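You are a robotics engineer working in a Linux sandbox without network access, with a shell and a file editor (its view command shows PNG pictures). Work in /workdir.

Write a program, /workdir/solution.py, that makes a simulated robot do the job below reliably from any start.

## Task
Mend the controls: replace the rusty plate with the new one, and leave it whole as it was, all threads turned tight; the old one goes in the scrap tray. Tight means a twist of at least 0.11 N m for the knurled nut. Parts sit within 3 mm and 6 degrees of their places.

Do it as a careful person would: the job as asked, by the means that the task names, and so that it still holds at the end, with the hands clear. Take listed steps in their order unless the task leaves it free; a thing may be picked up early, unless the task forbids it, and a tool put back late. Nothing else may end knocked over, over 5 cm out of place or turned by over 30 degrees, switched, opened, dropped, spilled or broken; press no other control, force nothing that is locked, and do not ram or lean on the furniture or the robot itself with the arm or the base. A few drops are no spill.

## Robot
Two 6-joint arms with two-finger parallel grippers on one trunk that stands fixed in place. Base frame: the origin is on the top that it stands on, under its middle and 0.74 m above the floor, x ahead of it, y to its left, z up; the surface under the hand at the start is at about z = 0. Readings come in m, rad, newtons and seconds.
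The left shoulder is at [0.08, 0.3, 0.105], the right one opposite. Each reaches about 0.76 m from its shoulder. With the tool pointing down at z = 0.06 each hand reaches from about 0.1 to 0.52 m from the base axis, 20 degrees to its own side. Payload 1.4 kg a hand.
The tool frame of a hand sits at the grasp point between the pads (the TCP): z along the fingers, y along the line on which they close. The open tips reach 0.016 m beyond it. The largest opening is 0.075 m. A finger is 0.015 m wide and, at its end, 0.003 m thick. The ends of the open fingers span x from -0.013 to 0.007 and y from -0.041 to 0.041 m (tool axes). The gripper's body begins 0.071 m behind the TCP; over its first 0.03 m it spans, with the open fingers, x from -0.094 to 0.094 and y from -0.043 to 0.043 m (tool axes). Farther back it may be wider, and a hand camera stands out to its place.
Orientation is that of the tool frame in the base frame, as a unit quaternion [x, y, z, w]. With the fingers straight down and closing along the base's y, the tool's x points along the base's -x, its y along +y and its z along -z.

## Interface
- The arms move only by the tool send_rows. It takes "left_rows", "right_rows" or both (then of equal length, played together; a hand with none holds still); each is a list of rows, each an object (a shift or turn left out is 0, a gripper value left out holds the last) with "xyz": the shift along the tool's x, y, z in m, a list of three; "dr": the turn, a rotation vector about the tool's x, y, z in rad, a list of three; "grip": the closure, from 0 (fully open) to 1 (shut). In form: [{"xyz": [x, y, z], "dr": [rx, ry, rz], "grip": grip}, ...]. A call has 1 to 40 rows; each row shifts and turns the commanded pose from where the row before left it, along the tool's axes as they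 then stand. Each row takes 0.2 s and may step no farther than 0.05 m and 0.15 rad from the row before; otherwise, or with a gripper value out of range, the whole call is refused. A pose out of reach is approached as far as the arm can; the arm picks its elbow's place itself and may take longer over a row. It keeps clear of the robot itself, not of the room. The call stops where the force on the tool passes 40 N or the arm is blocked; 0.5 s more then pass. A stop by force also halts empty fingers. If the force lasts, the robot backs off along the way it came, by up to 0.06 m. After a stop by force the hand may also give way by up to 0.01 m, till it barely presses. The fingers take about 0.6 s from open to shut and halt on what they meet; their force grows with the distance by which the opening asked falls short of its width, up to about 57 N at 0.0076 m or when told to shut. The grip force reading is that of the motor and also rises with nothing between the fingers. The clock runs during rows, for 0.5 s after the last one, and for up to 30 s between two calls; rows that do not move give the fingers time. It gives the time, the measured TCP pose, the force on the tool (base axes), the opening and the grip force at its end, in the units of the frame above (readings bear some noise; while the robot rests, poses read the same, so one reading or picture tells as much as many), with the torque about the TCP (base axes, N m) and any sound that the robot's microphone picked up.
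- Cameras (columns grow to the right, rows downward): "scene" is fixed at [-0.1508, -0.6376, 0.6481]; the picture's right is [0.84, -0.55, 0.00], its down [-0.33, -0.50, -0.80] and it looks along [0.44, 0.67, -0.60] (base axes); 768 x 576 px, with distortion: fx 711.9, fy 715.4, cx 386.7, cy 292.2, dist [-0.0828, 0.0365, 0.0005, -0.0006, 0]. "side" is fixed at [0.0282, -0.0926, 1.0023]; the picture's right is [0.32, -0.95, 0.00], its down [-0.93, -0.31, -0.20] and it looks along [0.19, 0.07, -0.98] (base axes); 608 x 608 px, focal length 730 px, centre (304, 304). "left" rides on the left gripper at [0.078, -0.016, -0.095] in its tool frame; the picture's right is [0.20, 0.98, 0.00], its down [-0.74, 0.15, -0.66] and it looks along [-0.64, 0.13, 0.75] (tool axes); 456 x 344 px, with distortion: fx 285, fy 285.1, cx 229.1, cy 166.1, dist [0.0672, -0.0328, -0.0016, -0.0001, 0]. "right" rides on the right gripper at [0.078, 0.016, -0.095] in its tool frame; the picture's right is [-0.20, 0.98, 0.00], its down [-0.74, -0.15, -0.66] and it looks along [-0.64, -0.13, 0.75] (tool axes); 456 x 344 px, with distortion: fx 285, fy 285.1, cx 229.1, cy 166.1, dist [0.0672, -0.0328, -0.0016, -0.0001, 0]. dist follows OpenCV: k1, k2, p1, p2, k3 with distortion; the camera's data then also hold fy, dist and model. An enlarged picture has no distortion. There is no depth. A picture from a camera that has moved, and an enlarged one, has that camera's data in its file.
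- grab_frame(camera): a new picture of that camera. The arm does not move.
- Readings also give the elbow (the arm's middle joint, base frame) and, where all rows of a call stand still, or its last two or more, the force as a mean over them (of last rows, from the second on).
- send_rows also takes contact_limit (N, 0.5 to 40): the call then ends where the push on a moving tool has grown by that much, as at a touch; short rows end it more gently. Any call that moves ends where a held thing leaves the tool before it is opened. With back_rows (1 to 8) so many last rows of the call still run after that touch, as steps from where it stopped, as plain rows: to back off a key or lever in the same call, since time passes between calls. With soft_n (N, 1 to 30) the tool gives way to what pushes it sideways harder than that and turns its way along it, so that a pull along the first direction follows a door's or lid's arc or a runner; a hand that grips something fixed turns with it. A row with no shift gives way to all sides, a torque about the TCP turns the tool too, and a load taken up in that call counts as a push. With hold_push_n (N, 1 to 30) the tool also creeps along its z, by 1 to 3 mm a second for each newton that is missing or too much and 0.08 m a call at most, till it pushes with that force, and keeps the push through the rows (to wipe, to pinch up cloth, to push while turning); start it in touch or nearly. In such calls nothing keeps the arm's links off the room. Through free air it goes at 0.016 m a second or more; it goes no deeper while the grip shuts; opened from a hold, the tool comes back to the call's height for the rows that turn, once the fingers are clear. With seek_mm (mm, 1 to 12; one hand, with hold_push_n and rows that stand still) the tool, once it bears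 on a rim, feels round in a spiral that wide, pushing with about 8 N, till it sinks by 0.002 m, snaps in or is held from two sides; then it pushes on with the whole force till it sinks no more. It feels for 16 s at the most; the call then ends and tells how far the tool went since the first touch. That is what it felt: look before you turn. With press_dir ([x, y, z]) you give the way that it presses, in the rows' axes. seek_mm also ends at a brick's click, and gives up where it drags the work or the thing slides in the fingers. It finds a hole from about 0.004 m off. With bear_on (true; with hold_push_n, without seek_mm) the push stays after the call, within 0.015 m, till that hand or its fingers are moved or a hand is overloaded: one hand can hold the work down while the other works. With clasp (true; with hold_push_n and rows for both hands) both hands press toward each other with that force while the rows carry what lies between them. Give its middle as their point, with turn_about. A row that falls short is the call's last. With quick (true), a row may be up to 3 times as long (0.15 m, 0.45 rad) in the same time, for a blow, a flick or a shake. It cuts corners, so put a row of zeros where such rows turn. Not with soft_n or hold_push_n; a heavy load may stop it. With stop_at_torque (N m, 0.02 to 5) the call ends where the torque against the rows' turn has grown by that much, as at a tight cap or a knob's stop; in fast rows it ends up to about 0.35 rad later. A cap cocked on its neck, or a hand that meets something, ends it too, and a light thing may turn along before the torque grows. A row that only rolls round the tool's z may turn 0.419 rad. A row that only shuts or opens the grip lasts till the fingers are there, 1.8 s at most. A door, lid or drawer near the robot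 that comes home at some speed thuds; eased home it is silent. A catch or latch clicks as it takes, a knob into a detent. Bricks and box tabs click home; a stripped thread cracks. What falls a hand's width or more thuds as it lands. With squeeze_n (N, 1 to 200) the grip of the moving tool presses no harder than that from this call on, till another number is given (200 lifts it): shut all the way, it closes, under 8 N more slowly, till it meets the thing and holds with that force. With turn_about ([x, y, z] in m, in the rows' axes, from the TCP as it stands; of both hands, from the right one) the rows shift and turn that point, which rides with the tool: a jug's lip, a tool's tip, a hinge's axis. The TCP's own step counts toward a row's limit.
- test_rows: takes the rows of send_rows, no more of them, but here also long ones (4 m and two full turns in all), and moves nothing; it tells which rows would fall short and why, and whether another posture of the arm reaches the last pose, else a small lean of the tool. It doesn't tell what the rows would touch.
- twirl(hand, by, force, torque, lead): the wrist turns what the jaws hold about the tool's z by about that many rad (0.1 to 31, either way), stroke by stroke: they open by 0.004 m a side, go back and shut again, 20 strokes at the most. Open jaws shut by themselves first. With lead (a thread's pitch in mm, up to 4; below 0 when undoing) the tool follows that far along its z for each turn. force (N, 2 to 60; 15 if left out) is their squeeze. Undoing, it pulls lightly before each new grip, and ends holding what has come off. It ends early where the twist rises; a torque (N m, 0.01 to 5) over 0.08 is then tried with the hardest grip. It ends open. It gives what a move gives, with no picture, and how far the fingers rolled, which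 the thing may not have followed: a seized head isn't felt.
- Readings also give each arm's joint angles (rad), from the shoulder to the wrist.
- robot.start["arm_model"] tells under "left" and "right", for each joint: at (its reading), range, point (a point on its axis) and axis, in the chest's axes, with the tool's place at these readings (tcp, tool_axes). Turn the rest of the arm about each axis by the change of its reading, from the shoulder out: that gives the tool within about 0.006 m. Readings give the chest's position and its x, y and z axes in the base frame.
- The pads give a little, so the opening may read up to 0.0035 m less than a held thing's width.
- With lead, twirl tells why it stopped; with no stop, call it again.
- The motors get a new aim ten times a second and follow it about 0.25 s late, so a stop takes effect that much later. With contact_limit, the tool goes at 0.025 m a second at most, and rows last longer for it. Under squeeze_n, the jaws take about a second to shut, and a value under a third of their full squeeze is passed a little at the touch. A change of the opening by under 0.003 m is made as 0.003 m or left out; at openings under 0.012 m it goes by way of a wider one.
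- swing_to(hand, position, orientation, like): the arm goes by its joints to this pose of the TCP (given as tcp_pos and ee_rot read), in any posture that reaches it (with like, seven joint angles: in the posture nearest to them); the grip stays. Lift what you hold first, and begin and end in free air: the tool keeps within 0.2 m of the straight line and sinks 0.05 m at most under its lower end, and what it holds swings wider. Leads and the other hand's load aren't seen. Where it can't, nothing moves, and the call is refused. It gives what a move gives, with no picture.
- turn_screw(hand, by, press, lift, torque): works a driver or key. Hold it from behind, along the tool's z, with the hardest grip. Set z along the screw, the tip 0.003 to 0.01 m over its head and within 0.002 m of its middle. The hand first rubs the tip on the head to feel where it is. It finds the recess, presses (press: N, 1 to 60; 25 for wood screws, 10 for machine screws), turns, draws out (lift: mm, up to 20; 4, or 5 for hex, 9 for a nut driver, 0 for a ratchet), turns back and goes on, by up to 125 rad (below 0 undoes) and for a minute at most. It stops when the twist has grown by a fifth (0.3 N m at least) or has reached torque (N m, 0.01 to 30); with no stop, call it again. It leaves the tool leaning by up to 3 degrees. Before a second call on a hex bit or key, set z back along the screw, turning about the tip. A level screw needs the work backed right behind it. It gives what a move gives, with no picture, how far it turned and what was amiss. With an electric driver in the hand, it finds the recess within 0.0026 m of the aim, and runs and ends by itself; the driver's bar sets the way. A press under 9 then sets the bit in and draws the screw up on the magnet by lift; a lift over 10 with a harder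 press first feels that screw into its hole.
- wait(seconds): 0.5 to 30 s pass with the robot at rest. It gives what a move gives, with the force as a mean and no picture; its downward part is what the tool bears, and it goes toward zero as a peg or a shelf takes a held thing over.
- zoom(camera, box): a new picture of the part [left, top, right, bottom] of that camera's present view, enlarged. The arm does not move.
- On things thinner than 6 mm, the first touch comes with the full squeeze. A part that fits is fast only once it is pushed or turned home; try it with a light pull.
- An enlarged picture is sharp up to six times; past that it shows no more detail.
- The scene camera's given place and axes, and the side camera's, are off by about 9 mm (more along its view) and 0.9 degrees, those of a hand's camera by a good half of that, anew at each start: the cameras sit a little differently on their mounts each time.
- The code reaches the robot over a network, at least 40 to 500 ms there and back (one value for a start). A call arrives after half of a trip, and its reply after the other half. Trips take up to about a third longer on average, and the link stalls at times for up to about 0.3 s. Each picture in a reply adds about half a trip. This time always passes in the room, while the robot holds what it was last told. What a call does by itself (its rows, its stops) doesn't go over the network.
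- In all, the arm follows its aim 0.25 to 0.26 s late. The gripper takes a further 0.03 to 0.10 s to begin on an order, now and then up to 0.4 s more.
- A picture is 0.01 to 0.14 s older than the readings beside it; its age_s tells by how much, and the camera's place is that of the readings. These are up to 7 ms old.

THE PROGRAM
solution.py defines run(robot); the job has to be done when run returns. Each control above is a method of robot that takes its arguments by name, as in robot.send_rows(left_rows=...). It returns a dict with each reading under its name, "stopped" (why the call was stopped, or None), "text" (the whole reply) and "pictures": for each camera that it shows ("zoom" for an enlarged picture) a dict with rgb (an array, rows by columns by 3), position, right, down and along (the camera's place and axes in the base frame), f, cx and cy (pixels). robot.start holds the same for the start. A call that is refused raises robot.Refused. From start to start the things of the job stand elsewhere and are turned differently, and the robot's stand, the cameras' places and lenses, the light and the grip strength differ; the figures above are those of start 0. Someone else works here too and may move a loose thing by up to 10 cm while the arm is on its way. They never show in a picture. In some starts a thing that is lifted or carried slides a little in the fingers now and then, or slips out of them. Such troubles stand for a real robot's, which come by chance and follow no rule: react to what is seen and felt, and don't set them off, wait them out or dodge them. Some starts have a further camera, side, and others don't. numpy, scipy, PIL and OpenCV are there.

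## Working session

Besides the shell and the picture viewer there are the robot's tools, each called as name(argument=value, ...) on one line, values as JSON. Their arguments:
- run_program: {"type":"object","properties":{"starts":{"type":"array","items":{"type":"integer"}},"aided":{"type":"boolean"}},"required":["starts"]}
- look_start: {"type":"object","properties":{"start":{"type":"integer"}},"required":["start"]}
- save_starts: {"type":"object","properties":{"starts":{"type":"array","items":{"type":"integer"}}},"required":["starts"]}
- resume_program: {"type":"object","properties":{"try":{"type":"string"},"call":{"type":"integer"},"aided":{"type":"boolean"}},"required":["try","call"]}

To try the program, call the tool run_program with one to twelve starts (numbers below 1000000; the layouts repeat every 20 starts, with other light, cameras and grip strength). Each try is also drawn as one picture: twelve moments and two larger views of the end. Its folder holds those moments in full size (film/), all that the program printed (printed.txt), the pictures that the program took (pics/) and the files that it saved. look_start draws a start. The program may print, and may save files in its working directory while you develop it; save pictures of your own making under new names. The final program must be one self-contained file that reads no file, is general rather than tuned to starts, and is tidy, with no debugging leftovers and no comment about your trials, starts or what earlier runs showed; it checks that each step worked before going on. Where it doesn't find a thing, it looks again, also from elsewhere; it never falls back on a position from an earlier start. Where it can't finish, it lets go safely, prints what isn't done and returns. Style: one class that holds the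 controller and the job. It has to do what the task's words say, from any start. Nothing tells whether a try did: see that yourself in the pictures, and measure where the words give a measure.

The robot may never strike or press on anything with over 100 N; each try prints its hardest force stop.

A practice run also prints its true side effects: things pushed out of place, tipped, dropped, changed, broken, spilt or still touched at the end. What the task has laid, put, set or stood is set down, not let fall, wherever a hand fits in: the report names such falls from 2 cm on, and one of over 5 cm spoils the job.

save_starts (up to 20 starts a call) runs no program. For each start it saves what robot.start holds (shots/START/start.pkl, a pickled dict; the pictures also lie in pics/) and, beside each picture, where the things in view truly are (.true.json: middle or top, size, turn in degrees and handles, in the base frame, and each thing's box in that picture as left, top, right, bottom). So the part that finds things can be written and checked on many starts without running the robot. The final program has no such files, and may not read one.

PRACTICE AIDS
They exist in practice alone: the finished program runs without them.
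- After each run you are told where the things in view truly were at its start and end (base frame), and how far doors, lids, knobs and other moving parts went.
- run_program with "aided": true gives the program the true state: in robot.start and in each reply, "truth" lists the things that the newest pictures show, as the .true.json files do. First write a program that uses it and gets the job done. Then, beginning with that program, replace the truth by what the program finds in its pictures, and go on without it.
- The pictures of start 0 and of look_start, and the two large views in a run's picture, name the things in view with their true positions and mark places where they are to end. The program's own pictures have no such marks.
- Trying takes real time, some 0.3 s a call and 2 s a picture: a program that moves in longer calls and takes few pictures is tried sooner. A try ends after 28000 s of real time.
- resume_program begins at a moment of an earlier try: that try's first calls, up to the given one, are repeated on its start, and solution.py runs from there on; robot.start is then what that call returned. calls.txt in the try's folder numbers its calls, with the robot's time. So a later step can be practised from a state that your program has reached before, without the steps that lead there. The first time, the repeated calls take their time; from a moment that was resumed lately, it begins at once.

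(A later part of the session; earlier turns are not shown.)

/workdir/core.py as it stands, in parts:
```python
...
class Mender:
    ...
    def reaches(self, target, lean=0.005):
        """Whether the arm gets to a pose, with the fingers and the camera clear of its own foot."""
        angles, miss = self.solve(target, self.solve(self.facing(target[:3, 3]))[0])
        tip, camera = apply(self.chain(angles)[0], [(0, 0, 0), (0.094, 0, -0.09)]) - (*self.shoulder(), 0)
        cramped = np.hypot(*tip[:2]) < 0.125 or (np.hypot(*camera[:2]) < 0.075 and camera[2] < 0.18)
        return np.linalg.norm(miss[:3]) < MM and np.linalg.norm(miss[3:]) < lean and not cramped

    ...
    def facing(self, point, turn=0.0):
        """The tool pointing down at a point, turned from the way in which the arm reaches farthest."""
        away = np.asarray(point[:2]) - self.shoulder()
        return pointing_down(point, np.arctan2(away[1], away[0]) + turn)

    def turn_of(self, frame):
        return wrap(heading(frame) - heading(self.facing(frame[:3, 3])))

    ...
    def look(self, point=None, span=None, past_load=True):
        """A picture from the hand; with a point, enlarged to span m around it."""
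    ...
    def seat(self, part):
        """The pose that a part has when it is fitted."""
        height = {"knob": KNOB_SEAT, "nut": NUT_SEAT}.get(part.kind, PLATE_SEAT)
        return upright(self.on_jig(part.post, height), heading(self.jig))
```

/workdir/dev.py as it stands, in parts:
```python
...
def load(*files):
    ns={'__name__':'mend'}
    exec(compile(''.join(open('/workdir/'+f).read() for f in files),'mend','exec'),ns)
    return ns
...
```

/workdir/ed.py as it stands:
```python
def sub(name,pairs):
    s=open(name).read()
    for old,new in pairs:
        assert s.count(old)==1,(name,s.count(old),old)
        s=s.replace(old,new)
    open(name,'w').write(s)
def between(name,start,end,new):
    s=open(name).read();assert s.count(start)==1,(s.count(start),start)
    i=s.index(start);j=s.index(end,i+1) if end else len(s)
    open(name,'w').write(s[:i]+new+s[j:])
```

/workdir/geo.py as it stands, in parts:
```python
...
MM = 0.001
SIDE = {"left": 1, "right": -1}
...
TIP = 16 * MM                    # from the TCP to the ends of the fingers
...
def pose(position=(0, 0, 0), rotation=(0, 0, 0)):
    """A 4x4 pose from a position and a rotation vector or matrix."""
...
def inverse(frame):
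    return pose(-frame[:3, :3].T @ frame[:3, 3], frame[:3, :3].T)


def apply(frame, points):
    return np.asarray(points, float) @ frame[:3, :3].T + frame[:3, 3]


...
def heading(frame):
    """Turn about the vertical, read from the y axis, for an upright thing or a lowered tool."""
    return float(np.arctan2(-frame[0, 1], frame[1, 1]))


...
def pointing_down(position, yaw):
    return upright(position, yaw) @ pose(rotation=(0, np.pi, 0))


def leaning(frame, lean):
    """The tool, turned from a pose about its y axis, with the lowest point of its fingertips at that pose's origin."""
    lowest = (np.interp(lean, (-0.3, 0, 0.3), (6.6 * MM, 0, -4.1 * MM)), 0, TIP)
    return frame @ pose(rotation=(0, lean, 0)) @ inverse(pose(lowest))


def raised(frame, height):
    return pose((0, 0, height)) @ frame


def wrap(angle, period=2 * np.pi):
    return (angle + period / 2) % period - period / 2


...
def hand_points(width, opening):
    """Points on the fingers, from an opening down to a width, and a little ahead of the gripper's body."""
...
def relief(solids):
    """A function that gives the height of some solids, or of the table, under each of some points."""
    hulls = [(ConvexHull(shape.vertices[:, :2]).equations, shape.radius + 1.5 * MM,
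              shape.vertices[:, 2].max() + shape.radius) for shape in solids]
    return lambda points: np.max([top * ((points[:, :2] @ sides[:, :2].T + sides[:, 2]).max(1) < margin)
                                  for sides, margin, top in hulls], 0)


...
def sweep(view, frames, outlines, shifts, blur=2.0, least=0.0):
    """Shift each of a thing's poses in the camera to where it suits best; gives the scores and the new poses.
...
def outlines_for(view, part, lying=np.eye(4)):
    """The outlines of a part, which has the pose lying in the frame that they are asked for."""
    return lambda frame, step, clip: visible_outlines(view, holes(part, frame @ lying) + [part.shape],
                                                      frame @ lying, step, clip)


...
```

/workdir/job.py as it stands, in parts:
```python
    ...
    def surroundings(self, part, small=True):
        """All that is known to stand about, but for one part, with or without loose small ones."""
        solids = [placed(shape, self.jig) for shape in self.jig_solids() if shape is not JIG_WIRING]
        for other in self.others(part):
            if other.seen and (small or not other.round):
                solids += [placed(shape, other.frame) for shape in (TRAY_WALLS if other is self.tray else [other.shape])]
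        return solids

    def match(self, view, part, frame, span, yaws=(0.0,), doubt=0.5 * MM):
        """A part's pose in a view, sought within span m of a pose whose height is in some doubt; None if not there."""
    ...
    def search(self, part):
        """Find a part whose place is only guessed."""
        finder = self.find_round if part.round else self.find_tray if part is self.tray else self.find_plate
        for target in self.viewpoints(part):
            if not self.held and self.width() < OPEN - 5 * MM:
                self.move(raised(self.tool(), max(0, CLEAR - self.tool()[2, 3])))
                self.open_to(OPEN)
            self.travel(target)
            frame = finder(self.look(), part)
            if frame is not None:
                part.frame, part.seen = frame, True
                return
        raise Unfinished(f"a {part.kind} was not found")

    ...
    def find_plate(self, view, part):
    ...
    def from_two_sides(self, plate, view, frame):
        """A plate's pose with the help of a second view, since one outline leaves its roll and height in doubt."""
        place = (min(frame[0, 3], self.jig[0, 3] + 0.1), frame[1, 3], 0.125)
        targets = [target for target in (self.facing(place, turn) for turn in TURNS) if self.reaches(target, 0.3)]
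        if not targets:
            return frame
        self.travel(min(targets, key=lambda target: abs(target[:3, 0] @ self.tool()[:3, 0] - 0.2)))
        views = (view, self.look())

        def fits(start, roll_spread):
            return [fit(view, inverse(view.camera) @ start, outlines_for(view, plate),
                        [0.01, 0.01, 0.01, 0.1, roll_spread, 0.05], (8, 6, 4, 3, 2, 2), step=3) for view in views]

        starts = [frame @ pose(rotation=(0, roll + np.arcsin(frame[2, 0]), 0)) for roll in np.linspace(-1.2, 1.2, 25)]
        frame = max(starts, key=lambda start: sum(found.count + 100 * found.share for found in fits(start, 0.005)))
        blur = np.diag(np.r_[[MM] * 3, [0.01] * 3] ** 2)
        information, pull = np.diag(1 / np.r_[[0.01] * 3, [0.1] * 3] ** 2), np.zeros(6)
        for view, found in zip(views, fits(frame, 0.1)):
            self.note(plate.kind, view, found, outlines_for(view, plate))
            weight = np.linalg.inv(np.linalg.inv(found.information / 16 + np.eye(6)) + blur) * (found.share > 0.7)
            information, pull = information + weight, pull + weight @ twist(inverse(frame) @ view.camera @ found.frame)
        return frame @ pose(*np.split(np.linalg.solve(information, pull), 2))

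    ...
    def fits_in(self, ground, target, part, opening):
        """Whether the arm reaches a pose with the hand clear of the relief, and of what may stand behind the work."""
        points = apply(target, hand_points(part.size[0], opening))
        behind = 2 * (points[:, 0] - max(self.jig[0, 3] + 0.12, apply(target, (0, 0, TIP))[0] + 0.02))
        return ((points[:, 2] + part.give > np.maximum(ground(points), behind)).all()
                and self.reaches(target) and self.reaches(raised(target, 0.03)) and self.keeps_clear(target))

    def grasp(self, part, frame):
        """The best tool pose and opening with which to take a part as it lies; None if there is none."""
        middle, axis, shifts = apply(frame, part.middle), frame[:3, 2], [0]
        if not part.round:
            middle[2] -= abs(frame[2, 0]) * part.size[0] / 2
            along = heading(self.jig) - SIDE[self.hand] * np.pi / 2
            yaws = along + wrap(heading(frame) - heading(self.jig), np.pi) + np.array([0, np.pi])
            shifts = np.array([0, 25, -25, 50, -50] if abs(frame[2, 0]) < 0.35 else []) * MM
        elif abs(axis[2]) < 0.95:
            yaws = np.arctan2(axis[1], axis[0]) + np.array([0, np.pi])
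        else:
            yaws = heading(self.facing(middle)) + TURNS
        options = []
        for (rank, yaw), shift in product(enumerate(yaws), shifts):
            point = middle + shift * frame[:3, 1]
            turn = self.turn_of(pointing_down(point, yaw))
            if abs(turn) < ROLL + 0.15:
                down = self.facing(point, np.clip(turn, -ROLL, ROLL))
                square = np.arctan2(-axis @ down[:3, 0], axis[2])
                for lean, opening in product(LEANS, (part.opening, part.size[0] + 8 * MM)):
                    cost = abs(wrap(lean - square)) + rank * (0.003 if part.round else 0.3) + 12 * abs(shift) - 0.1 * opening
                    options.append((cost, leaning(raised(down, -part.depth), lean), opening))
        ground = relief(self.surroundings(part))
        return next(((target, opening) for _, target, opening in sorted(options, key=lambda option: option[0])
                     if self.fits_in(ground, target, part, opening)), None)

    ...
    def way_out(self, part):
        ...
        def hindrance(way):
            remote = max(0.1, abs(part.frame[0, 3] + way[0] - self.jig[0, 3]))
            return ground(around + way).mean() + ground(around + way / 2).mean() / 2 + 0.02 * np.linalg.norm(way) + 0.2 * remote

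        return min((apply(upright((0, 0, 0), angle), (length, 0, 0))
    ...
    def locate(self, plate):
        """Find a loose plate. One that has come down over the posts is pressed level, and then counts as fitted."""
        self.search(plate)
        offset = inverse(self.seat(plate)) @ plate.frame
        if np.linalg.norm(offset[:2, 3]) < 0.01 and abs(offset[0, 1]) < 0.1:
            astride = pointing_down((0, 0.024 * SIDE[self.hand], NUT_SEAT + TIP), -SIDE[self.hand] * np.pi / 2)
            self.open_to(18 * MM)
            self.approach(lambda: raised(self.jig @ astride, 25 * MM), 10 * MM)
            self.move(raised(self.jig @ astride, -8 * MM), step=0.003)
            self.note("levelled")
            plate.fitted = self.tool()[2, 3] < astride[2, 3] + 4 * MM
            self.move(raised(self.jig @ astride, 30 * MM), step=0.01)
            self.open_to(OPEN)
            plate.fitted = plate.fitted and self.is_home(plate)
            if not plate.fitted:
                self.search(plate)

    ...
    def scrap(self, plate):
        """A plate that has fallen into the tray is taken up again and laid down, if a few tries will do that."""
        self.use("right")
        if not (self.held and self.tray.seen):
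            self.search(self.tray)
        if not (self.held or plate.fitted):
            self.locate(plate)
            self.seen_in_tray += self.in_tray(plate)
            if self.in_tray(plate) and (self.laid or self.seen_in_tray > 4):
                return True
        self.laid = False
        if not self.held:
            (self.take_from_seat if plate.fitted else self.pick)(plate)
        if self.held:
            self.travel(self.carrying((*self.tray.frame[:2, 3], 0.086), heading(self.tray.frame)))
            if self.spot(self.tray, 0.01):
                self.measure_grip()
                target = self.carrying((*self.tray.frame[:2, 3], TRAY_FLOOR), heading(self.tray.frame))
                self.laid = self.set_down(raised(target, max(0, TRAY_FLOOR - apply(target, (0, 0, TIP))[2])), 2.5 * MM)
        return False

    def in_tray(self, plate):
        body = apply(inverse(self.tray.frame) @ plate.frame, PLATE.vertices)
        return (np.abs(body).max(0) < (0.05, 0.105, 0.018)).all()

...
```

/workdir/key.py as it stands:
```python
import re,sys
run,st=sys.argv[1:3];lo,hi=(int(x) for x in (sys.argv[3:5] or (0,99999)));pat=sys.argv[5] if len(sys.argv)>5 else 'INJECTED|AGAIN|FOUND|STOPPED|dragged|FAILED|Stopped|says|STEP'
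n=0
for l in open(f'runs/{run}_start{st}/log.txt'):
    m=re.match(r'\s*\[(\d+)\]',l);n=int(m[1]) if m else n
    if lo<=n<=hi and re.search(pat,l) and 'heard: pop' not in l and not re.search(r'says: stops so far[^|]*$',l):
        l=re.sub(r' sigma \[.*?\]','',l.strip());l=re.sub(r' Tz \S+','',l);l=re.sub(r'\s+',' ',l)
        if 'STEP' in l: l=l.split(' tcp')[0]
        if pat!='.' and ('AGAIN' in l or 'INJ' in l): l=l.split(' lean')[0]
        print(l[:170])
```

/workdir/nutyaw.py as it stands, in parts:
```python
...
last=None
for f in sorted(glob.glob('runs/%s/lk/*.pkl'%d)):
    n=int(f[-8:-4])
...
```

View /workdir/t.png

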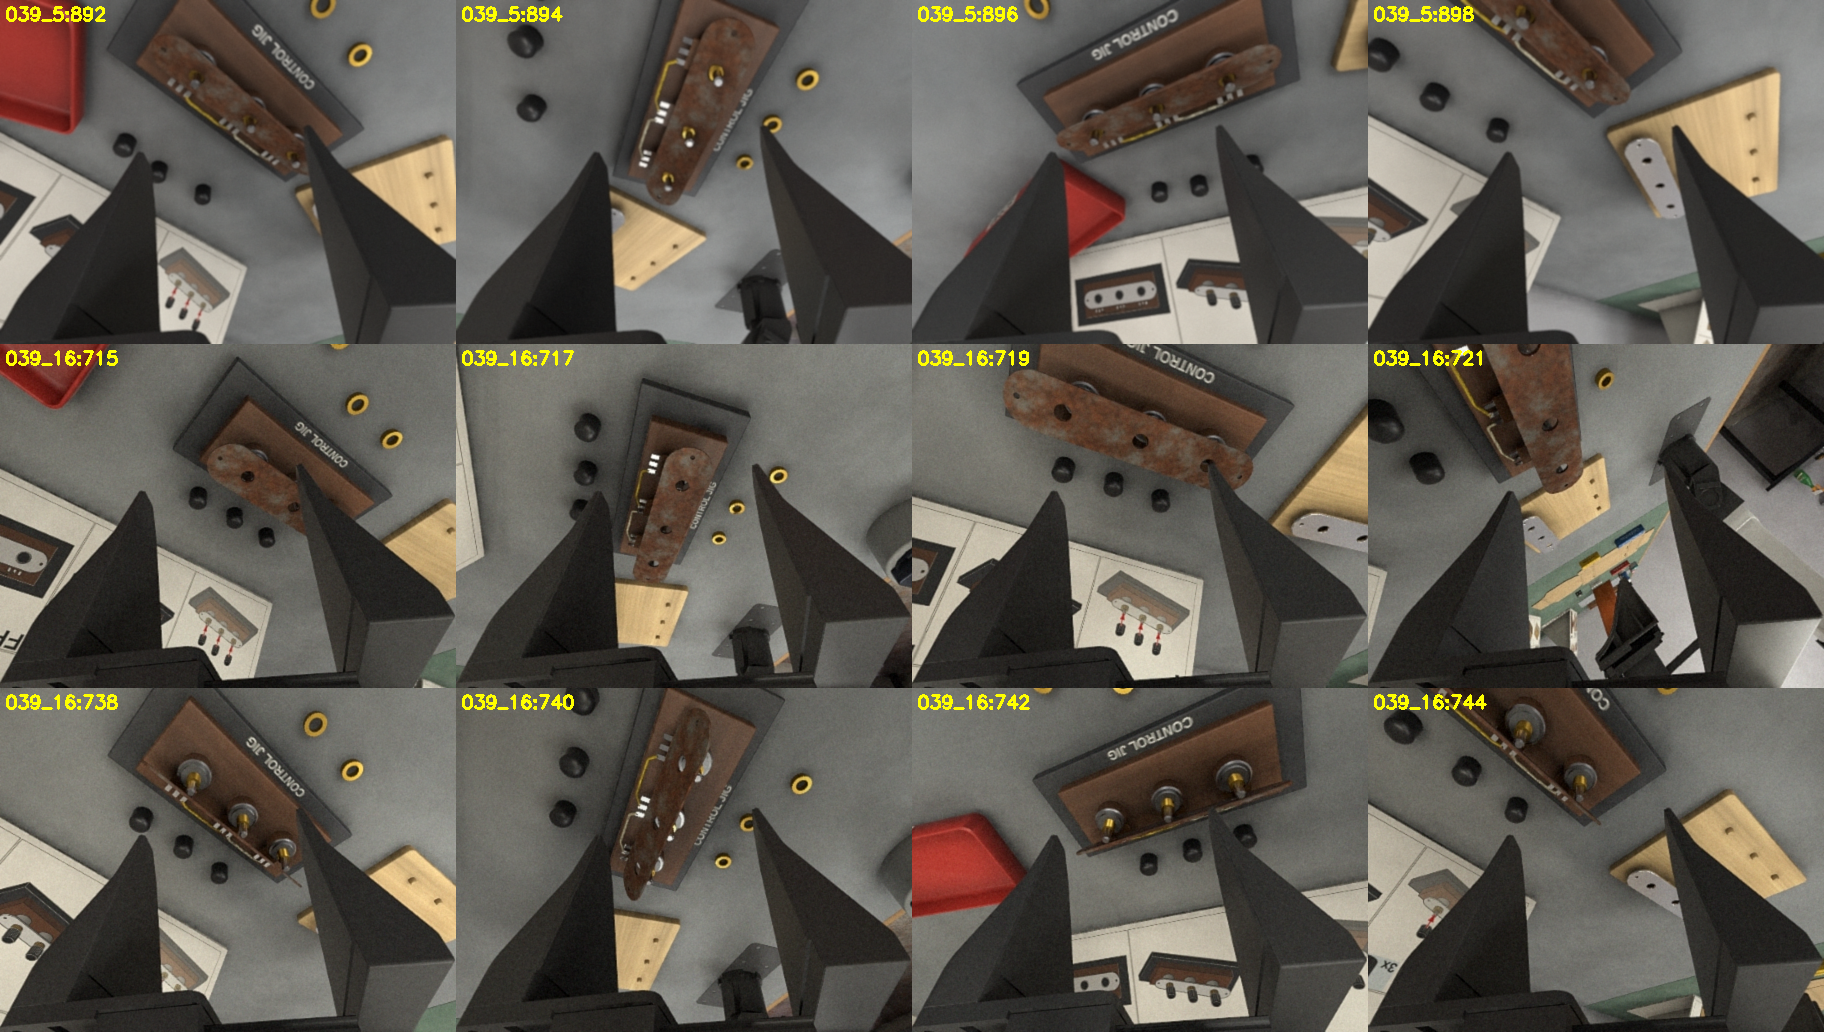

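```bash
cd /workdir && cat > off.py <<'E'
"""offline: a Mender from a checkpoint, with a stub robot"""
import sys,pickle,glob,numpy as np,dev,cv2
from types import SimpleNamespace as NS
ns=dev.load('geo.py','core.py','job.py');globals().update({k:v for k,v in ns.items() if not k.startswith('__')})
def mk(d,chest=(0,0,0.105),cls=None):
    M=cls or ns['Mender'];m=M.__new__(M);m.__dict__.update(d)
    m.robot=NS(start={'chest position':chest},test_rows=lambda **k:{'text':''},n=0);return m
def ck(path): return mk(pickle.load(open(glob.glob('runs/'+path)[0],'rb'))[1])
E
cat > t23.py <<'E'
from off import *
for p in ('039_start4/ck_scrap_10_*','039_start18/ck_scrap_10_*','039_start14/ck_scrap_10_*'):
    m=ck(p);print(p,m.hand,m.jig[:3,3],np.degrees(heading(m.jig)),(inverse(m.jig)@m.rusty.frame)[:3,3]*1e3,[k.seen for k in m.knobs+m.nuts])
    for y in range(120,-201,-20):
        print('%5d'%y,''.join(' #' if m.grasp(m.rusty,m.jig@pose((x*MM,y*MM,0))) else ' .' for x in range(-130,131,10)))
E
time python3 t23.py
```

```text
Still running in the background as job /tmp/bash_jobs.1000/c7eeef33501e (pid 8689).
```

```bash
cat /tmp/bash_jobs.1000/c7eeef33501e/stdout; kill -- -$(cat /tmp/bash_jobs.1000/c7eeef33501e/pid); cd /workdir; cat > t23.py <<'E'
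from off import *
import time
for p in ('039_start4/ck_scrap_10_*','039_start18/ck_scrap_10_*','039_start14/ck_scrap_10_*'):
    m=ck(p);print(p,m.hand,m.jig[:3,3],np.degrees(heading(m.jig)),(inverse(m.jig)@m.rusty.frame)[:3,3]*1e3,[k.seen for k in m.knobs+m.nuts])
    F=m.rusty.frame;P=m.rusty
    t=time.time();print(m.grasp(P,F),time.time()-t)
    ground=relief(m.surroundings(P));middle=apply(F,P.middle)
    along = heading(m.jig) - SIDE[m.hand] * np.pi / 2
    for yaw in along + wrap(heading(F) - heading(m.jig), np.pi) + np.array([0, np.pi]):
      for sh in (0,-25,-50,25,50):
        pt=middle+sh*MM*F[:3,1];turn=m.turn_of(pointing_down(pt,yaw));
        if abs(turn)>ROLL+.15: continue
        row=''
        for lean in LEANS[::2]:
            T=leaning(raised(m.facing(pt,np.clip(turn,-ROLL,ROLL)),-P.depth),lean)
            pts=apply(T,hand_points(P.size[0],P.size[0]+8*MM))
            behind = 2 * (pts[:, 0] - max(m.jig[0, 3] + 0.12, apply(T, (0, 0, TIP))[0] + 0.02))
            row+=' '+('g' if not (pts[:,2]+P.give>ground(pts)).all() else '-')+('b' if not (pts[:,2]+P.give>behind).all() else '-')+('r' if not m.reaches(T) else '-')
        print('%.2f %4d'%(turn,sh),row)
E
time python3 -u t23.py
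```

```text
039_start4/ck_scrap_10_* right [ 0.23 -0.01  0.  ] 0.5749316941471989 [ 98.41 -28.27  -1.  ] [np.False_, np.False_, np.False_, np.True_, np.True_, np.True_]
None 0.7372992038726807
0.97    0  gb- gb- gb- gb- gb- gb- gb- gb- gb- gb- gb- gb- gb- gb- gb- gb- gb- gbr gbr gbr
1.02  -25  gb- gb- gb- gb- gb- gb- gb- gb- gb- gb- gb- gb- gb- gb- gb- gb- gb- gb- gbr gbr
1.08  -50  gb- gb- gb- gb- gb- gb- gb- gb- gb- gb- gb- gb- gb- gb- gb- gb- gb- gb- gb- gbr
0.91   25  gb- gb- gb- gb- gb- gb- gb- gb- gb- g-- g-- g-- g-- g-- g-- g-- g-r g-r g-r gbr
0.87   50  gb- gb- gb- gb- gb- gb- gb- gb- g-- g-- g-- g-- g-- g-- g-- g-r g-r g-r g-r gbr
-2.06  -50  gbr gbr gbr gbr gb- gb- gb- gb- gb- gb- gb- gb- gb- gb- gb- gb- gb- gb- gb- gb-
039_start18/ck_scrap_10_* right [0.28 0.01 0.  ] 6.097854715476505 [ 93.94 -32.38  -0.09] [np.False_, np.False_, np.False_, np.True_, np.True_, np.True_]
None 0.8172287940979004
0.98    0  gb- -b- -b- -b- -b- -b- -b- gb- gb- -b- -b- -b- -b- -br -br -br -br gbr gbr gbr
1.03  -25  gb- -b- -b- -b- -b- -b- -b- -b- -b- -b- -b- -b- -b- -b- -br -br -br gbr gbr gbr
1.08  -50  gb- gb- gb- -b- -b- -b- -b- -b- -b- -b- -b- -b- -b- -b- -b- -br -br gbr gbr gbr
0.93   25  gb- -b- -b- -b- -b- -b- -b- gb- g-- --- --- g-- --r --r --r --r --r --r gbr gbr
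0.89   50  gb- -b- -b- -b- -b- -b- -b- g-- g-- g-- --- g-r g-r --r --r --r --r --r g-r gbr
-2.06  -50  gbr gbr -br -br -br -br -br -br -b- -b- -b- -b- -b- -b- -b- -b- gb- gb- gb- gb-
039_start14/ck_scrap_10_* right [0.28 0.04 0.  ] 0.2408288148176203 [-79.41   9.68   0.46] [np.True_, np.True_, np.True_, np.False_, np.False_, np.False_]
(array([[-0.09, -1.  ,  0.  ,  0.2 ],
       [-1.  ,  0.09,  0.  ,  0.05],
       [-0.  ,  0.  , -1.  ,  0.01],
       [ 0.  ,  0.  ,  0.  ,  1.  ]]), np.float64(0.052000000000000005)) 0.03526473045349121
0.29    0  g-- --- --- --- --- --- --- --- --- --- --- --- --- --- --r --r g-r g-r g-r g-r
0.27  -25  g-- g-- --- --- --- --- --- --- --- --- --- --- --- --- --r --r g-r g-r g-r g-r
0.25  -50  g-- g-- --- --- --- --- --- --- --- --- --- --- --- --r --r g-r g-r g-r g-r g-r
0.31   25  g-- --- --- --- --- --- --- --- --- --- --- --- --- --- --- --r --r g-r g-r g-r
0.33   50  g-- g-- g-- g-- --- --- --- --- --- --- --- --- --- --- --- --- g-r g-r g-r g-r
real	0m4.823s
user	0m4.911s
sys	0m0.040s
```

```bash
cd /workdir && for s in 9 5; do echo == $s; python3 key.py 039 $s 230 660 'INJECTED|FOUND|dragged|STEP|took|TROUBLE|setting|STOPPED' | cut -c1-140 | head -$((s==9?36:60)); done
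```

```text
== 9
[243] setting down L t 465 tcp [-76.8 45.5 16.8] lean [-1.2 1.4] yaw -54.8 F [-0.2, -0.7, 4.0] w 14.8 35.4
[247] STEP scrap rust1 L t 467
[252] FOUND after 4 calls tray [ -24. -295. 14.] tilt 0 yaw 2 | true ([-29.0, -293.0, 14.0], 0, -88.0)
[267] took R t 495 tcp [ 0.3 0.7 54.8] lean [0.2 0.1] yaw 90.1 F [4.0, 5.2, 0.7] w 33.5 32.1
[274] INJECTED rusty plate R t 506 tcp [ -25.2 -300. 31.7]
[276] TROUBLE slipped R t 509 tcp [ -26.1 -300.3 30.6] lean [-0.7 0.1] yaw 92.2 F [-0.1, 0.2, -0.6] w 14.8 0.0
[282] FOUND after 6 calls tray [ -28. -299. 14.] tilt 0 yaw 2 | true ([-29.0, -293.0, 14.0], 0, -88.0)
[286] FOUND after 4 calls rusty plate [ -26. -300. 4.] tilt 2 yaw 2 | true ([-28.0, -299.0, 5.0], 0, -88.0)
[295] took R t 542 tcp [ -30. -302.6 19.3] lean [ 0.1 -1.7] yaw 91.9 F [-2.6, 1.7, 12.5] w 33.1 33.7
[297] STOPPED send_rows: stopped in row 4 (right hand): the held thing left the tool; the commanded pose is now the measured one
[298] STOPPED send_rows: stopped in row 22 (right hand): the force on the tool changed by as much as was asked; the commanded pose now lies 
[299] TROUBLE slipped R t 552 tcp [ -27.3 -299.8 22.3] lean [ 0.3 -1.2] yaw 92.2 F [-0.6, -0.3, 0.8] w 14.8 0.6
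[305] FOUND after 6 calls tray [ -21. -300. 14.] tilt 0 yaw 2 | true ([-22.0, -295.0, 14.0], 0, -88.0)
[309] FOUND after 4 calls rusty plate [ -35. -304. 5.] tilt 2 yaw 3 | true ([-37.0, -303.0, 5.0], 0, -87.0)
[317] dragged [13.86 5.74 0. ] R t 591 tcp [ -16.3 -300.1 20.1] lean [ 11.9 -28. ] yaw -56.0 F [-5.5, -4.1, 14.9] w 0.0 34.4
[319] dragged [13.86 5.74 0. ] R t 595 tcp [ -18.9 -298.9 20.3] lean [ 16.8 -26.1] yaw -57.3 F [1.0, -2.0, 7.8] w 0.0 34.6
[326] FOUND after 6 calls tray [ -7. -298. 14.] tilt 0 yaw 1 | true ([-6.0, -293.0, 14.0], 0, -89.0)
[330] FOUND after 4 calls rusty plate [ -22. -300. 4.] tilt 2 yaw 3 | true ([-23.0, -299.0, 5.0], 0, -87.0)
[337] dragged [15. 0. 0.] R t 634 tcp [ -25.3 -296.2 36. ] lean [-12.9 30.9] yaw 98.5 F [-7.2, -1.5, 24.3] w 2.7 36.2
[339] dragged [15. 0. 0.] R t 639 tcp [ -25.3 -295.4 33.1] lean [-9.9 31.4] yaw 98.1 F [-8.0, 1.6, 22.7] w 2.7 36.1
[344] FOUND after 4 calls tray [ 67. -307. 14.] tilt 0 yaw 10 | true ([67.0, -303.0, 14.0], 0, -80.0)
[356] FOUND after 12 calls rusty plate [ 46. -316. 5.] tilt 3 yaw 12 | true ([44.0, -315.0, 5.0], 0, -78.0)
[368] dragged [23.1 9.57 0. ] R t 695 tcp [ 83. -307.5 20.9] lean [-11.2 22.8] yaw 112.6 F [0.8, -2.5, 4.1] w 0.0 45.6
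[370] dragged [23.1 9.57 0. ] R t 698 tcp [ 80.1 -309.5 20.5] lean [-8.1 23. ] yaw 112.5 F [0.1, 0.1, 6.3] w 0.0 46.2
[375] FOUND after 4 calls tray [ 76. -298. 14.] tilt 0 yaw 10 | true ([76.0, -297.0, 14.0], 0, -79.0)
[381] FOUND after 6 calls rusty plate [ 54. -307. 5.] tilt 3 yaw 13 | true ([53.0, -307.0, 5.0], 0, -77.0)
[381] STEP refit rust1 R t 718
[387] FOUND after 6 calls rusty plate [ 54. -307. 5.] tilt 2 yaw 13 | true ([53.0, -307.0, 5.0], 0, -77.0)
[395] dragged [23.1 9.57 0. ] R t 750 tcp [ 79.8 -293. 19.9] lean [-15.8 23. ] yaw 114.3 F [-7.3, -1.7, 8.4] w 0.0 34.6
[397] dragged [23.1 9.57 0. ] R t 753 tcp [ 77.1 -296.5 19.8] lean [-10.5 24. ] yaw 113.9 F [2.1, 2.4, 8.4] w 0.0 34.1
[406] FOUND after 8 calls rusty plate [ 77. -294. 5.] tilt 5 yaw 14 | true ([75.0, -294.0, 5.0], 0, -76.0)
[417] took R t 791 tcp [ 79.5 -294.7 18.2] lean [ 2.8 -0.2] yaw 103.2 F [-2.6, -0.3, 7.2] w 36.3 32.7
[424] FOUND after 6 calls rusty plate [ 81. -296. 9.] tilt 12 yaw 14 | true ([81.0, -294.0, 5.0], 0, -77.0)
[434] FOUND after 6 calls rusty plate [ 80. -295. 8.] tilt 9 yaw 14 | true ([81.0, -294.0, 5.0], 0, -77.0)
[447] took R t 839 tcp [ 84.5 -299. 18.9] lean [ 1.7 -1.8] yaw 102.3 F [-4.0, 0.1, 6.0] w 36.3 32.3
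[454] FOUND after 6 calls rusty plate [ 85. -298. 8.] tilt 11 yaw 13 | true ([86.0, -297.0, 5.0], 0, -77.0)
== 5
[244] setting down L t 479 tcp [-75.7 45.5 16.4] lean [ 0.4 -0.1] yaw -60.9 F [0.5, 0.5, 1.6] w 14.7 36.7
[248] STEP scrap rust1 L t 482
[253] FOUND after 4 calls tray [ -37. -277. 14.] tilt 0 yaw 16 | true ([-27.0, -273.0, 14.0], 0, -75.0)
[266] took R t 507 tcp [-0. 0.6 54.2] lean [0.1 0.2] yaw 90.1 F [0.1, -1.4, -0.9] w 33.3 31.2
[268] INJECTED rusty plate R t 510 tcp [ 1.4 2.5 74.1]
[270] STOPPED send_rows: stopped in row 3 (right hand): the force on the tool changed by as much as was asked; the commanded pose now lies o
[271] TROUBLE slipped R t 516 tcp [ 0.6 1.9 73.4] lean [0.3 0.5] yaw 89.9 F [-0.4, 0.7, -0.8] w 20.7 0.0
[277] FOUND after 6 calls tray [ -29. -278. 14.] tilt 0 yaw 15 | true ([-27.0, -273.0, 14.0], 0, -75.0)
[281] FOUND after 4 calls rusty plate [ 0. 1. 43.] tilt 2 yaw -0 | true ([0.0, 0.0, 43.0], 0, -90.0)
[304] took R t 565 tcp [-0.2 1.1 52.7] lean [0.1 0.2] yaw 90.1 F [-0.6, -0.6, 0.1] w 33.3 30.5
[313] setting down R t 583 tcp [ -25. -288.3 22. ] lean [ 1.4 -0.3] yaw -74.7 F [0.7, 0.2, 6.5] w 33.3 30.5
[322] FOUND after 4 calls tray [ -30. -277. 14.] tilt 0 yaw 15 | true ([-27.0, -273.0, 14.0], 0, -75.0)
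[326] FOUND after 4 calls rusty plate [ -24. -287. 7.] tilt 1 yaw 15 | true ([-21.0, -284.0, 5.0], 0, 105.0)
[326] STEP refit rust1 R t 601
[330] FOUND after 4 calls rusty plate [ -24. -288. 7.] tilt 1 yaw 14 | true ([-21.0, -284.0, 5.0], 0, 105.0)
[339] took R t 623 tcp [ -25.2 -288.6 21.9] lean [ 0.7 -0.2] yaw 104.7 F [-2.1, 0.8, 11.9] w 33.0 31.5
[360] STEP scrap rust1 R t 646
[366] FOUND after 6 calls tray [ -22. -277. 14.] tilt 0 yaw 15 | true ([-20.0, -272.0, 14.0], 0, -75.0)
[378] took R t 673 tcp [ 0.1 0.1 52.7] lean [0.3 0.1] yaw 89.9 F [-0.6, 0.0, -0.1] w 33.3 30.8
[381] INJECTED rusty plate R t 679 tcp [ -8.5 -113.6 95.7]
[383] TROUBLE slipped R t 683 tcp [ -9.3 -113.8 96.1] lean [ 0.2 -0.3] yaw 27.7 F [-0.6, 0.0, -0.9] w 15.0 0.0
[387] FOUND after 4 calls tray [ -23. -277. 14.] tilt 0 yaw 14 | true ([-20.0, -272.0, 14.0], 0, -75.0)
[391] FOUND after 4 calls rusty plate [ 5. -118. 10.] tilt 22 yaw 98 | true ([6.0, -117.0, 9.0], 27, 8.0)
[401] dragged [ 5.74 -13.86 0. ] R t 716 tcp [ 10.4 -128.9 19.4] lean [27.8 4.6] yaw -1.0 F [-3.8, 4.6, 6.2] w 0.0 38.1
[403] dragged [ 5.74 -13.86 0. ] R t 720 tcp [ 9.9 -126.6 19.2] lean [28.5 1.1] yaw -1.9 F [-0.4, 1.1, 6.1] w 0.0 38.1
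[410] FOUND after 6 calls tray [ -23. -277. 14.] tilt 0 yaw 15 | true ([-20.0, -272.0, 14.0], 0, -75.0)
[414] FOUND after 4 calls rusty plate [ 9. -131. 2.] tilt 3 yaw 92 | true ([11.0, -128.0, 1.0], 0, 2.0)
[426] took R t 755 tcp [ 8.3 -126.4 15.8] lean [-0.2 -1.1] yaw 1.4 F [1.5, -0.6, 9.4] w 33.0 32.9
[431] STOPPED send_rows: stopped in row 29 (right hand): the held thing left the tool; the commanded pose is now the measured one
[432] STOPPED send_rows: stopped in row 11 (right hand): the force on the tool changed by as much as was asked; the commanded pose now lies 
[433] TROUBLE slipped R t 774 tcp [ -28. -287.1 24.9] lean [-1. -2.6] yaw -75.8 F [-0.1, 0.4, -0.5] w 15.0 0.0
[439] FOUND after 6 calls tray [ -23. -277. 14.] tilt 0 yaw 15 | true ([-21.0, -273.0, 14.0], 0, -75.0)
[443] FOUND after 4 calls rusty plate [ -41. -290. 8.] tilt 3 yaw 13 | true ([-38.0, -286.0, 5.0], 0, -77.0)
[452] dragged [17.68 17.68 0. ] R t 816 tcp [ -11.3 -264.2 22.8] lean [ 14.1 -27.3] yaw -54.2 F [-4.4, -2.9, 11.7] w 0.0 33.8
[454] dragged [17.68 17.68 0. ] R t 820 tcp [ -15.4 -266.2 23.6] lean [ 20.7 -22.7] yaw -55.7 F [2.8, 2.2, 7.5] w 0.0 35.2
[461] FOUND after 6 calls tray [ -8. -264. 14.] tilt 0 yaw 15 | true ([-3.0, -258.0, 14.0], 0, -75.0)
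[467] FOUND after 6 calls rusty plate [ -28. -277. 6.] tilt 8 yaw 14 | true ([-25.0, -273.0, 5.0], 0, -76.0)
[470] STOPPED send_rows: stopped in row 1 (right hand): the held thing left the tool; the commanded pose is now the measured one
[473] STOPPED send_rows: stopped in row 9 (right hand): the force on the tool passed its limit at 42 N (the readings are from after the stop
[474] dragged [17.68 17.68 0. ] R t 865 tcp [ -47.8 -281.1 42.8] lean [ 4.9 -31.6] yaw -47.3 F [-9.9, -2.6, 34.2] w 0.0 1.3
[475] STOPPED send_rows: stopped in row 5 (right hand): the force on the tool passed its limit at 40 N (the readings are from after the stop
[476] dragged [17.68 17.68 0. ] R t 873 tcp [ 7.7 -242. 19.3] lean [ 16.2 -22.7] yaw -51.9 F [-7.0, -1.9, 11.9] w 0.0 0.8
[481] FOUND after 4 calls tray [ 70. -211. 14.] tilt 0 yaw 31 | true ([75.0, -205.0, 14.0], 0, -58.0)
[499] FOUND after 18 calls rusty plate [ 55. -231. 6.] tilt 0 yaw 29 | true ([56.0, -227.0, 5.0], 0, -61.0)
[511] dragged [ 9.57 23.1 0. ] R t 944 tcp [ 69.7 -195. 22.8] lean [ 25.7 -14.8] yaw -26.6 F [-1.8, -2.9, 2.9] w 0.0 32.0
[513] dragged [ 9.57 23.1 0. ] R t 948 tcp [ 69.3 -200.8 23.2] lean [27.7 -9.4] yaw -25.6 F [2.1, 3.6, 5.2] w 0.0 31.6
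[518] FOUND after 4 calls tray [ 69. -215. 14.] tilt 0 yaw 33 | true ([74.0, -208.0, 14.0], 0, -57.0)
[522] FOUND after 4 calls rusty plate [ 63. -211. 5.] tilt 1 yaw 30 | true ([65.0, -206.0, 5.0], 0, -59.0)
[534] took R t 983 tcp [ 61.2 -213.2 22.4] lean [ 3.2 -2.9] yaw 120.3 F [-2.6, -0.5, 11.4] w 2.7 34.0
[539] FOUND after 4 calls tray [ 103. -198. 14.] tilt 0 yaw 30 | true ([108.0, -190.0, 14.0], 0, -60.0)
[543] FOUND after 4 calls rusty plate [ 82. -203. 6.] tilt 2 yaw 30 | true ([85.0, -198.0, 5.0], 0, -60.0)
[543] STEP refit rust1 R t 998
[547] FOUND after 4 calls rusty plate [ 81. -202. 7.] tilt 13 yaw 30 | true ([85.0, -198.0, 5.0], 0, -60.0)
[550] STOPPED send_rows: stopped in row 1 (right hand): the held thing left the tool; the commanded pose is now the measured one
[559] dragged [15. 0. 0.] R t 1032 tcp [ 100.9 -203.5 22.2] lean [-1.5 29.4] yaw 89.2 F [-7.8, -0.3, 6.9] w 0.0 6.4
[561] dragged [15. 0. 0.] R t 1035 tcp [ 99.4 -202.9 23.3] lean [ 1.8 29.8] yaw 89.3 F [3.9, 0.7, 6.7] w 0.0 5.8
[568] FOUND after 6 calls rusty plate [ 103. -200. 5.] tilt 1 yaw 20 | true ([105.0, -195.0, 5.0], 0, -70.0)
[581] took R t 1063 tcp [ 101.5 -199.7 21.2] lean [ 8.3 -21. ] yaw 109.6 F [-0.7, 3.1, 8.5] w 33.0 32.7
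[606] STOPPED send_rows: stopped in row 3 (right hand): the held thing left the tool; the commanded pose is now the measured one
[607] STOPPED send_rows: stopped in row 1 (right hand): the force on the tool changed by as much as was asked; the commanded pose now lies o
```

```bash
cd /workdir && cp job.py job_v6.py && cp geo.py geo_v6.py && cp core.py core_v6.py && python3 - <<'E'
from ed import *
sub('job.py',[
("""            middle[2] -= abs(frame[2, 0]) * part.size[0] / 2
""","""            middle[2] = max(middle[2] - abs(frame[2, 0]) * part.size[0] / 2, MM)
"""),
("apply(target, (0, 0, TIP))[0] + 0.02))","apply(target, (0, 0, TIP))[0] + 0.025))"),
("""            remote = max(0.1, abs(part.frame[0, 3] + way[0] - self.jig[0, 3]))
            return ground(around + way).mean() + ground(around + way / 2).mean() / 2 + 0.02 * np.linalg.norm(way) + 0.2 * remote
""","""            remote = max(0.09, abs(part.frame[0, 3] + way[0] - self.jig[0, 3]))
            effort = 0.02 * np.linalg.norm(way) - 0.015 * SIDE[self.hand] * way[1]
            return ground(around + way).mean() + ground(around + way / 2).mean() / 2 + effort + 0.2 * remote
"""),
("""            if self.in_tray(plate) and (self.laid or self.seen_in_tray > 4):
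                return True
""","""            if self.in_tray(plate) and (self.laid or self.seen_in_tray > 3 or not self.grasp(plate, plate.frame)):
                return True
"""),
('''"""A plate that has fallen into the tray is taken up again and laid down, if a few tries will do that."""''',
 '''"""A plate that has fallen into the tray is taken up again and laid down, if the fingers get round it."""'''),
("""        finder = self.find_round if part.round else self.find_tray if part is self.tray else self.find_plate
""","""        finder = self.find_round if part.round else self.find_tray if part is self.tray else self.find_plate
        part.seen = False
"""),
('''        """Find a loose plate. One that has come down over the posts is pressed level, and then counts as fitted."""
        self.search(plate)
        offset = inverse(self.seat(plate)) @ plate.frame
        if np.linalg.norm(offset[:2, 3]) < 0.01 and abs(offset[0, 1]) < 0.1:
''','''        """Find a loose plate. One that hangs on the posts, where it shows badly, is pressed level onto its seat."""
        with suppress(Unfinished):
            self.search(plate)
        offset = inverse(self.seat(plate)) @ plate.frame
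        if not plate.seen or (np.linalg.norm(offset[:2, 3]) < 0.01 and abs(offset[0, 1]) < 0.1):
'''),
("""        starts = [frame @ pose(rotation=(0, roll + np.arcsin(frame[2, 0]), 0)) for roll in np.linspace(-1.2, 1.2, 25)]
        frame = max(starts, key=lambda start: sum(found.count + 100 * found.share for found in fits(start, 0.005)))
""","""        to_camera = inverse(views[1].camera)
        ray = np.outer(np.linspace(-0.12, 0.12, 25), to_camera[:3, :3] @ (frame - view.camera)[:3, 3])
        rolled = [frame @ pose(rotation=(0, roll + np.arcsin(frame[2, 0]), 0)) for roll in np.linspace(-1.2, 1.2, 25)]
        slid = sweep(views[1], [to_camera @ start for start in rolled], outlines_for(views[1], plate), ray, 1.5, 0.1)[1]
        frame = max(rolled + [views[1].camera @ start for start in slid],
                    key=lambda start: sum(found.count + 100 * found.share for found in fits(start, 0.005)))
"""),
])
E
grep -n suppress geo.py core.py job.py; ls t2[0-2].py; sed -n 1,60p t22.py
```

```text
geo.py:2:from contextlib import suppress
job.py:614:        with suppress(Unfinished):
t20.py
t21.py
t22.py
from shapefit import *
np.set_printoptions(precision=1,suppress=True,linewidth=200)
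def rel(m,F,part): return apply(inverse(m.jig)@F,part.middle)*1e3
# rusty plate on posts from the pre-grasp pose
for n in (575,587,611,621,631,641,693,705,715,727,773):
    m,v=looked('runs/027_start5/lk/%04d.pkl'%n);got=[]
    m.note=lambda tag,view,found,o: got.append(found.share)
    f=m.match(v,m.rusty,m.rusty.frame,0.015);print(n,round(got[0],2),None if f is None else rel(m,f,m.rusty))
# the wedged knob
ims=[]
for n in (173,180,185,195,205,213,218):
    m,v=looked('runs/027_start0/lk/%04d.pkl'%n);part=m.knobs[2]
    base, above = np.zeros_like(v.hidden), np.zeros_like(v.hidden);tc=inverse(v.camera)
    paint(v, base, JIG_BASE, tc @ m.jig, 2 * MM)
    for shape in m.jig_solids()[:-1]: paint(v, above, shape, tc @ m.jig, 0)
    v.hidden |= base & ~above
    s,p=round_guesses(m.without_alike(v,part),part);o=np.argsort(-s)[:6]
    print(n,[(round(float(s[i]),2),(apply(inverse(m.jig),p[i])[:2]*1e3).round().tolist()) for i in o])
for n in (214,216,219):
    m,v=looked('runs/027_start0/lk/%04d.pkl'%n);part=m.knobs[2];got=[]
    m.note=lambda tag,view,found,o: got.append((found,o));m.look=lambda *a: v
    s,f=m.lying(part,apply(m.jig,(0.057,0,0.0095)));fo,o=got[0]
    print(n,fo.share,fo.count,None if f is None else (rel(m,f,part),np.degrees(tilt(f))));ims.append(overlay(v,fo.frame,o,1,0.7))
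tile(ims)
```

```bash
cd /workdir && cat > t24.py <<'E'
import sys,re,glob,pickle,os,numpy as np,cv2,dev
from types import SimpleNamespace as NS
from multiprocessing import Pool
np.set_printoptions(precision=0,suppress=True,linewidth=200)
def view_of(ns,path):
    D=pickle.load(open(path,'rb'));M=ns['Mender'];m=M.__new__(M);m.__dict__.update(D['st'])
    p=dict(D['pic']);p['rgb']=cv2.imdecode(p['rgb'],1)
    m.robot=NS(start={'chest position':D['chest']},grab_frame=lambda camera:{'pictures':{camera:p}},test_rows=lambda **k:{'text':''})
    return m,m.look()
NSS=[dev.load('geo.py','core.py',j) for j in ('job_v6.py','job.py')]
def one(c):
    d,n,true=c;L=sorted(glob.glob(d+'/lk/*.pkl'));i=L.index(d+'/lk/%04d.pkl'%n);out=[]
    for ns in NSS:
        m,v=view_of(ns,L[i-1]);m2,v2=view_of(ns,L[i]);m.look=lambda:v2;m.travel=lambda t:True
        F=m.find_plate(v,m.rusty)
        if F is None: out.append(None);continue
        F=ns['inverse'](m.jig)@F;out.append((ns['apply'](F,m.rusty.middle)*1e3-true[0],np.degrees(ns['tilt'](F))))
    return d[5:],n,true,out
C=[]
for f in sorted(glob.glob('runs/03[89]_start*/log.txt')):
    for l in open(f):
        r=re.match(r'\[(\d+)\] FOUND after \d+ calls rusty plate.*true (\(.*\))',l)
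        if r:
            t=eval(r[2])
            if t[0][2]>6.5 : C.append((os.path.dirname(f),int(r[1]),t))
print(len(C))
with Pool(2) as P:
    for d,n,t,o in P.imap(one,C): print(d,n,t[0],min(t[1],180-t[1]),'|',*['None' if x is None else '%s %.0f |'%x for x in o],flush=True)
E
OMP_NUM_THREADS=1 OPENBLAS_NUM_THREADS=1 timeout 570 python3 t24.py
```

```text
59
038_start8 259 [-53.0, -9.0, 10.0] 32 | [ 0. -0. -1.] 31 | [ 0. -0. -1.] 31 |
039_start0 275 [0.0, 0.0, 43.0] 0 | [ 0. -0. -1.] 1 | [ 0. -0. -1.] 1 |
039_start0 378 [62.0, -74.0, 11.0] 11 | [ 0.  0. -1.] 12 | [ 0.  0. -1.] 12 |
039_start0 395 [61.0, -74.0, 11.0] 11 | [ 1. -0. -1.] 13 | [ 1. -0. -1.] 13 |
039_start0 412 [59.0, -69.0, 11.0] 14 | [-0.  1. -1.] 15 | [-0.  1. -1.] 15 |
039_start0 689 [-1.0, -1.0, 43.0] 0 | [ 1.  0. -1.] 1 | [ 1.  0. -1.] 1 |
039_start0 798 [62.0, -68.0, 10.0] 17 | [ 1. -0. -0.] 18 | [ 1. -0. -0.] 18 |
039_start1 270 [-50.0, -116.0, 8.0] 23 | [-2. -0. -0.] 23 | [-2. -0. -0.] 23 |
039_start1 291 [-42.0, -115.0, 8.0] 26 | [-3. -0.  2.] 27 | [-3. -0.  2.] 27 |
039_start1 449 [0.0, 0.0, 49.0] 26 | [ 1. -0.  0.] 26 | [ 5.  2. -3.] 19 |
039_start1 662 [-15.0, -75.0, 28.0] 0 | [-1. -1. -0.] 0 | [-1. -1. -0.] 0 |
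039_start1 718 [32.0, -157.0, 9.0] 6 | [ 1. -2.  0.] 5 | [ 1. -2.  0.] 5 |
039_start1 988 [0.0, 1.0, 43.0] 0 | [ 1. -0. -0.] 0 | [ 1. -0. -0.] 0 |
039_start11 281 [0.0, 0.0, 43.0] 0 | [ 1. -1. -2.] 1 | [ 1. -1. -2.] 1 |
039_start11 392 [0.0, 0.0, 43.0] 0 | [ 1. -0. -1.] 0 | [ 1. -0. -1.] 0 |
039_start11 515 [0.0, 1.0, 43.0] 0 | [ 1. -1. -0.] 1 | [ 1. -1. -0.] 1 |
039_start11 640 [1.0, -2.0, 52.0] 0 | [0. 1. 3.] 4 | [0. 1. 3.] 4 |
039_start11 654 [1.0, -2.0, 52.0] 0 | [ 1. -1.  0.] 1 | [ 1. -1.  0.] 1 |
039_start11 863 [0.0, 0.0, 43.0] 0 | [ 1.  0. -1.] 2 | [ 1.  0. -1.] 1 |
039_start12 266 [28.0, -145.0, 29.0] 0 | [ 1.  1. -1.] 1 | [ 1.  1. -1.] 1 |
039_start12 356 [49.0, -62.0, 17.0] 39 | [ 1.  1. -1.] 38 | [ 1.  1. -1.] 38 |
039_start12 642 [0.0, 1.0, 43.0] 0 | [ 1.  0. -0.] 1 | [ 1.  0. -0.] 1 |
039_start12 744 [36.0, -134.0, 10.0] 13 | [ 2. -0.  1.] 12 | [ 2. -0.  1.] 12 |
039_start12 795 [49.0, -101.0, 11.0] 37 | [ 2.  0. -0.] 37 | [ 2.  0. -0.] 37 |
039_start12 814 [45.0, -100.0, 11.0] 37 | [ 1.  0. -0.] 37 | [ 1.  0. -0.] 37 |
039_start12 831 [59.0, -106.0, 8.0] 25 | [ 1.  0. -0.] 24 | [ 1.  0. -0.] 24 |
039_start14 269 [-51.0, -47.0, 11.0] 35 | [-0.  0. -2.] 33 | [-0.  0. -2.] 33 |
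039_start14 427 [0.0, -2.0, 52.0] 0 | [-2.  2.  3.] 2 | [-3.  2.  6.] 2 |
039_start14 441 [0.0, -2.0, 52.0] 0 | [ 0. -0.  3.] 2 | [ 0. -0.  3.] 2 |
039_start14 467 [-68.0, -73.0, 11.0] 30 | [ 1. -1. -0.] 29 | [ 1. -1. -1.] 29 |
039_start14 488 [-57.0, -66.0, 10.0] 22 | [ 0. -0.  0.] 23 | [ 0. -0.  0.] 23 |
039_start16 377 [0.0, 0.0, 43.0] 0 | [ 2.  0. -1.] 1 | [ 2.  0. -1.] 1 |
039_start16 608 [-1.0, 1.0, 43.0] 0 | [ 1. -1.  3.] 0 | [ 1. -0.  0.] 1 |
039_start16 719 [-1.0, -8.0, 64.0] 0 | [ 3. -5.  9.] 28 | [0. 0. 1.] 2 |
039_start18 321 [1.0, 0.0, 43.0] 0 | [-1. -2. -1.] 1 | [-1. -2. -1.] 1 |
039_start18 423 [0.0, 0.0, 43.0] 0 | [-0. -1. -1.] 1 | [-0. -1. -1.] 1 |
039_start18 537 [0.0, 0.0, 43.0] 0 | [-1. -1. -1.] 1 | [-1. -1. -1.] 1 |
039_start18 633 [34.0, -80.0, 25.0] 37 | [-2. -2. -0.] 37 | [-2. -2. -0.] 37 |
039_start4 280 [53.0, -52.0, 10.0] 31 | [ 1. -1. -2.] 32 | [ 1. -1. -2.] 32 |
039_start4 301 [53.0, -51.0, 10.0] 32 | [ 2. -1. -0.] 32 | [ 2. -1. -0.] 32 |
039_start4 321 [54.0, -50.0, 9.0] 30 | [ 2. -1. -1.] 31 | [ 2. -1. -1.] 31 |
039_start4 344 [55.0, -50.0, 9.0] 29 | [ 2. -1. -1.] 30 | [ 2. -1. -1.] 30 |
039_start4 367 [55.0, -50.0, 9.0] 29 | [ 1. -1. -3.] 30 | [ 1. -1. -3.] 30 |
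039_start5 281 [0.0, 0.0, 43.0] 0 | [0. 1. 0.] 2 | [0. 1. 0.] 2 |
039_start5 391 [6.0, -117.0, 9.0] 27 | [-1. -1.  1.] 22 | [-1. -1.  1.] 22 |
039_start5 616 [52.0, 6.0, 10.0] 34 | [ 5.  3. -3.] 28 | [ 5. -0.  2.] 34 |
039_start5 729 [82.0, -142.0, 29.0] 0 | [ 1. -0. -0.] 1 | [ 1. -0. -0.] 1 |
039_start6 254 [0.0, -1.0, 43.0] 0 | [ 1.  0. -0.] 0 | [ 1.  0. -0.] 0 |
039_start6 323 [0.0, -1.0, 43.0] 0 | [ 1.  0. -0.] 1 | [ 1.  0. -0.] 1 |
039_start6 359 [0.0, -1.0, 43.0] 0 | [-1.  1. -1.] 1 | [-1.  1. -1.] 1 |
039_start6 472 [-1.0, 0.0, 43.0] 0 | [1. 0. 0.] 1 | [1. 0. 0.] 1 |
039_start6 579 [0.0, 1.0, 52.0] 0 | [ 2.  2. -0.] 4 | [ 2.  2. -0.] 4 |
039_start6 609 [0.0, 1.0, 52.0] 0 | [ 0. -4.  3.] 5 | [ 0. -4.  3.] 5 |
039_start6 906 [0.0, 0.0, 43.0] 0 | [ 1.  1. -0.] 1 | [-1. -0.  5.] 5 |
039_start6 1017 [-1.0, -2.0, 52.0] 0 | [ 2.  0. -0.] 5 | [-0.  1.  1.] 3 |
039_start6 1033 [-1.0, -2.0, 52.0] 0 | [ 1. -0. -0.] 3 | [ 1. -0. -0.] 3 |
039_start7 446 [-1.0, -1.0, 43.0] 0 | [ 0.  1. -1.] 1 | [ 0.  1. -1.] 1 |
039_start7 662 [34.0, -226.0, 17.0] 9 | [-1.  3. -0.] 9 | [-1.  3. -0.] 9 |
039_start7 763 [-1.0, 0.0, 43.0] 0 | [ 0. -1. -0.] 0 | [ 0. -1. -0.] 0 |
```

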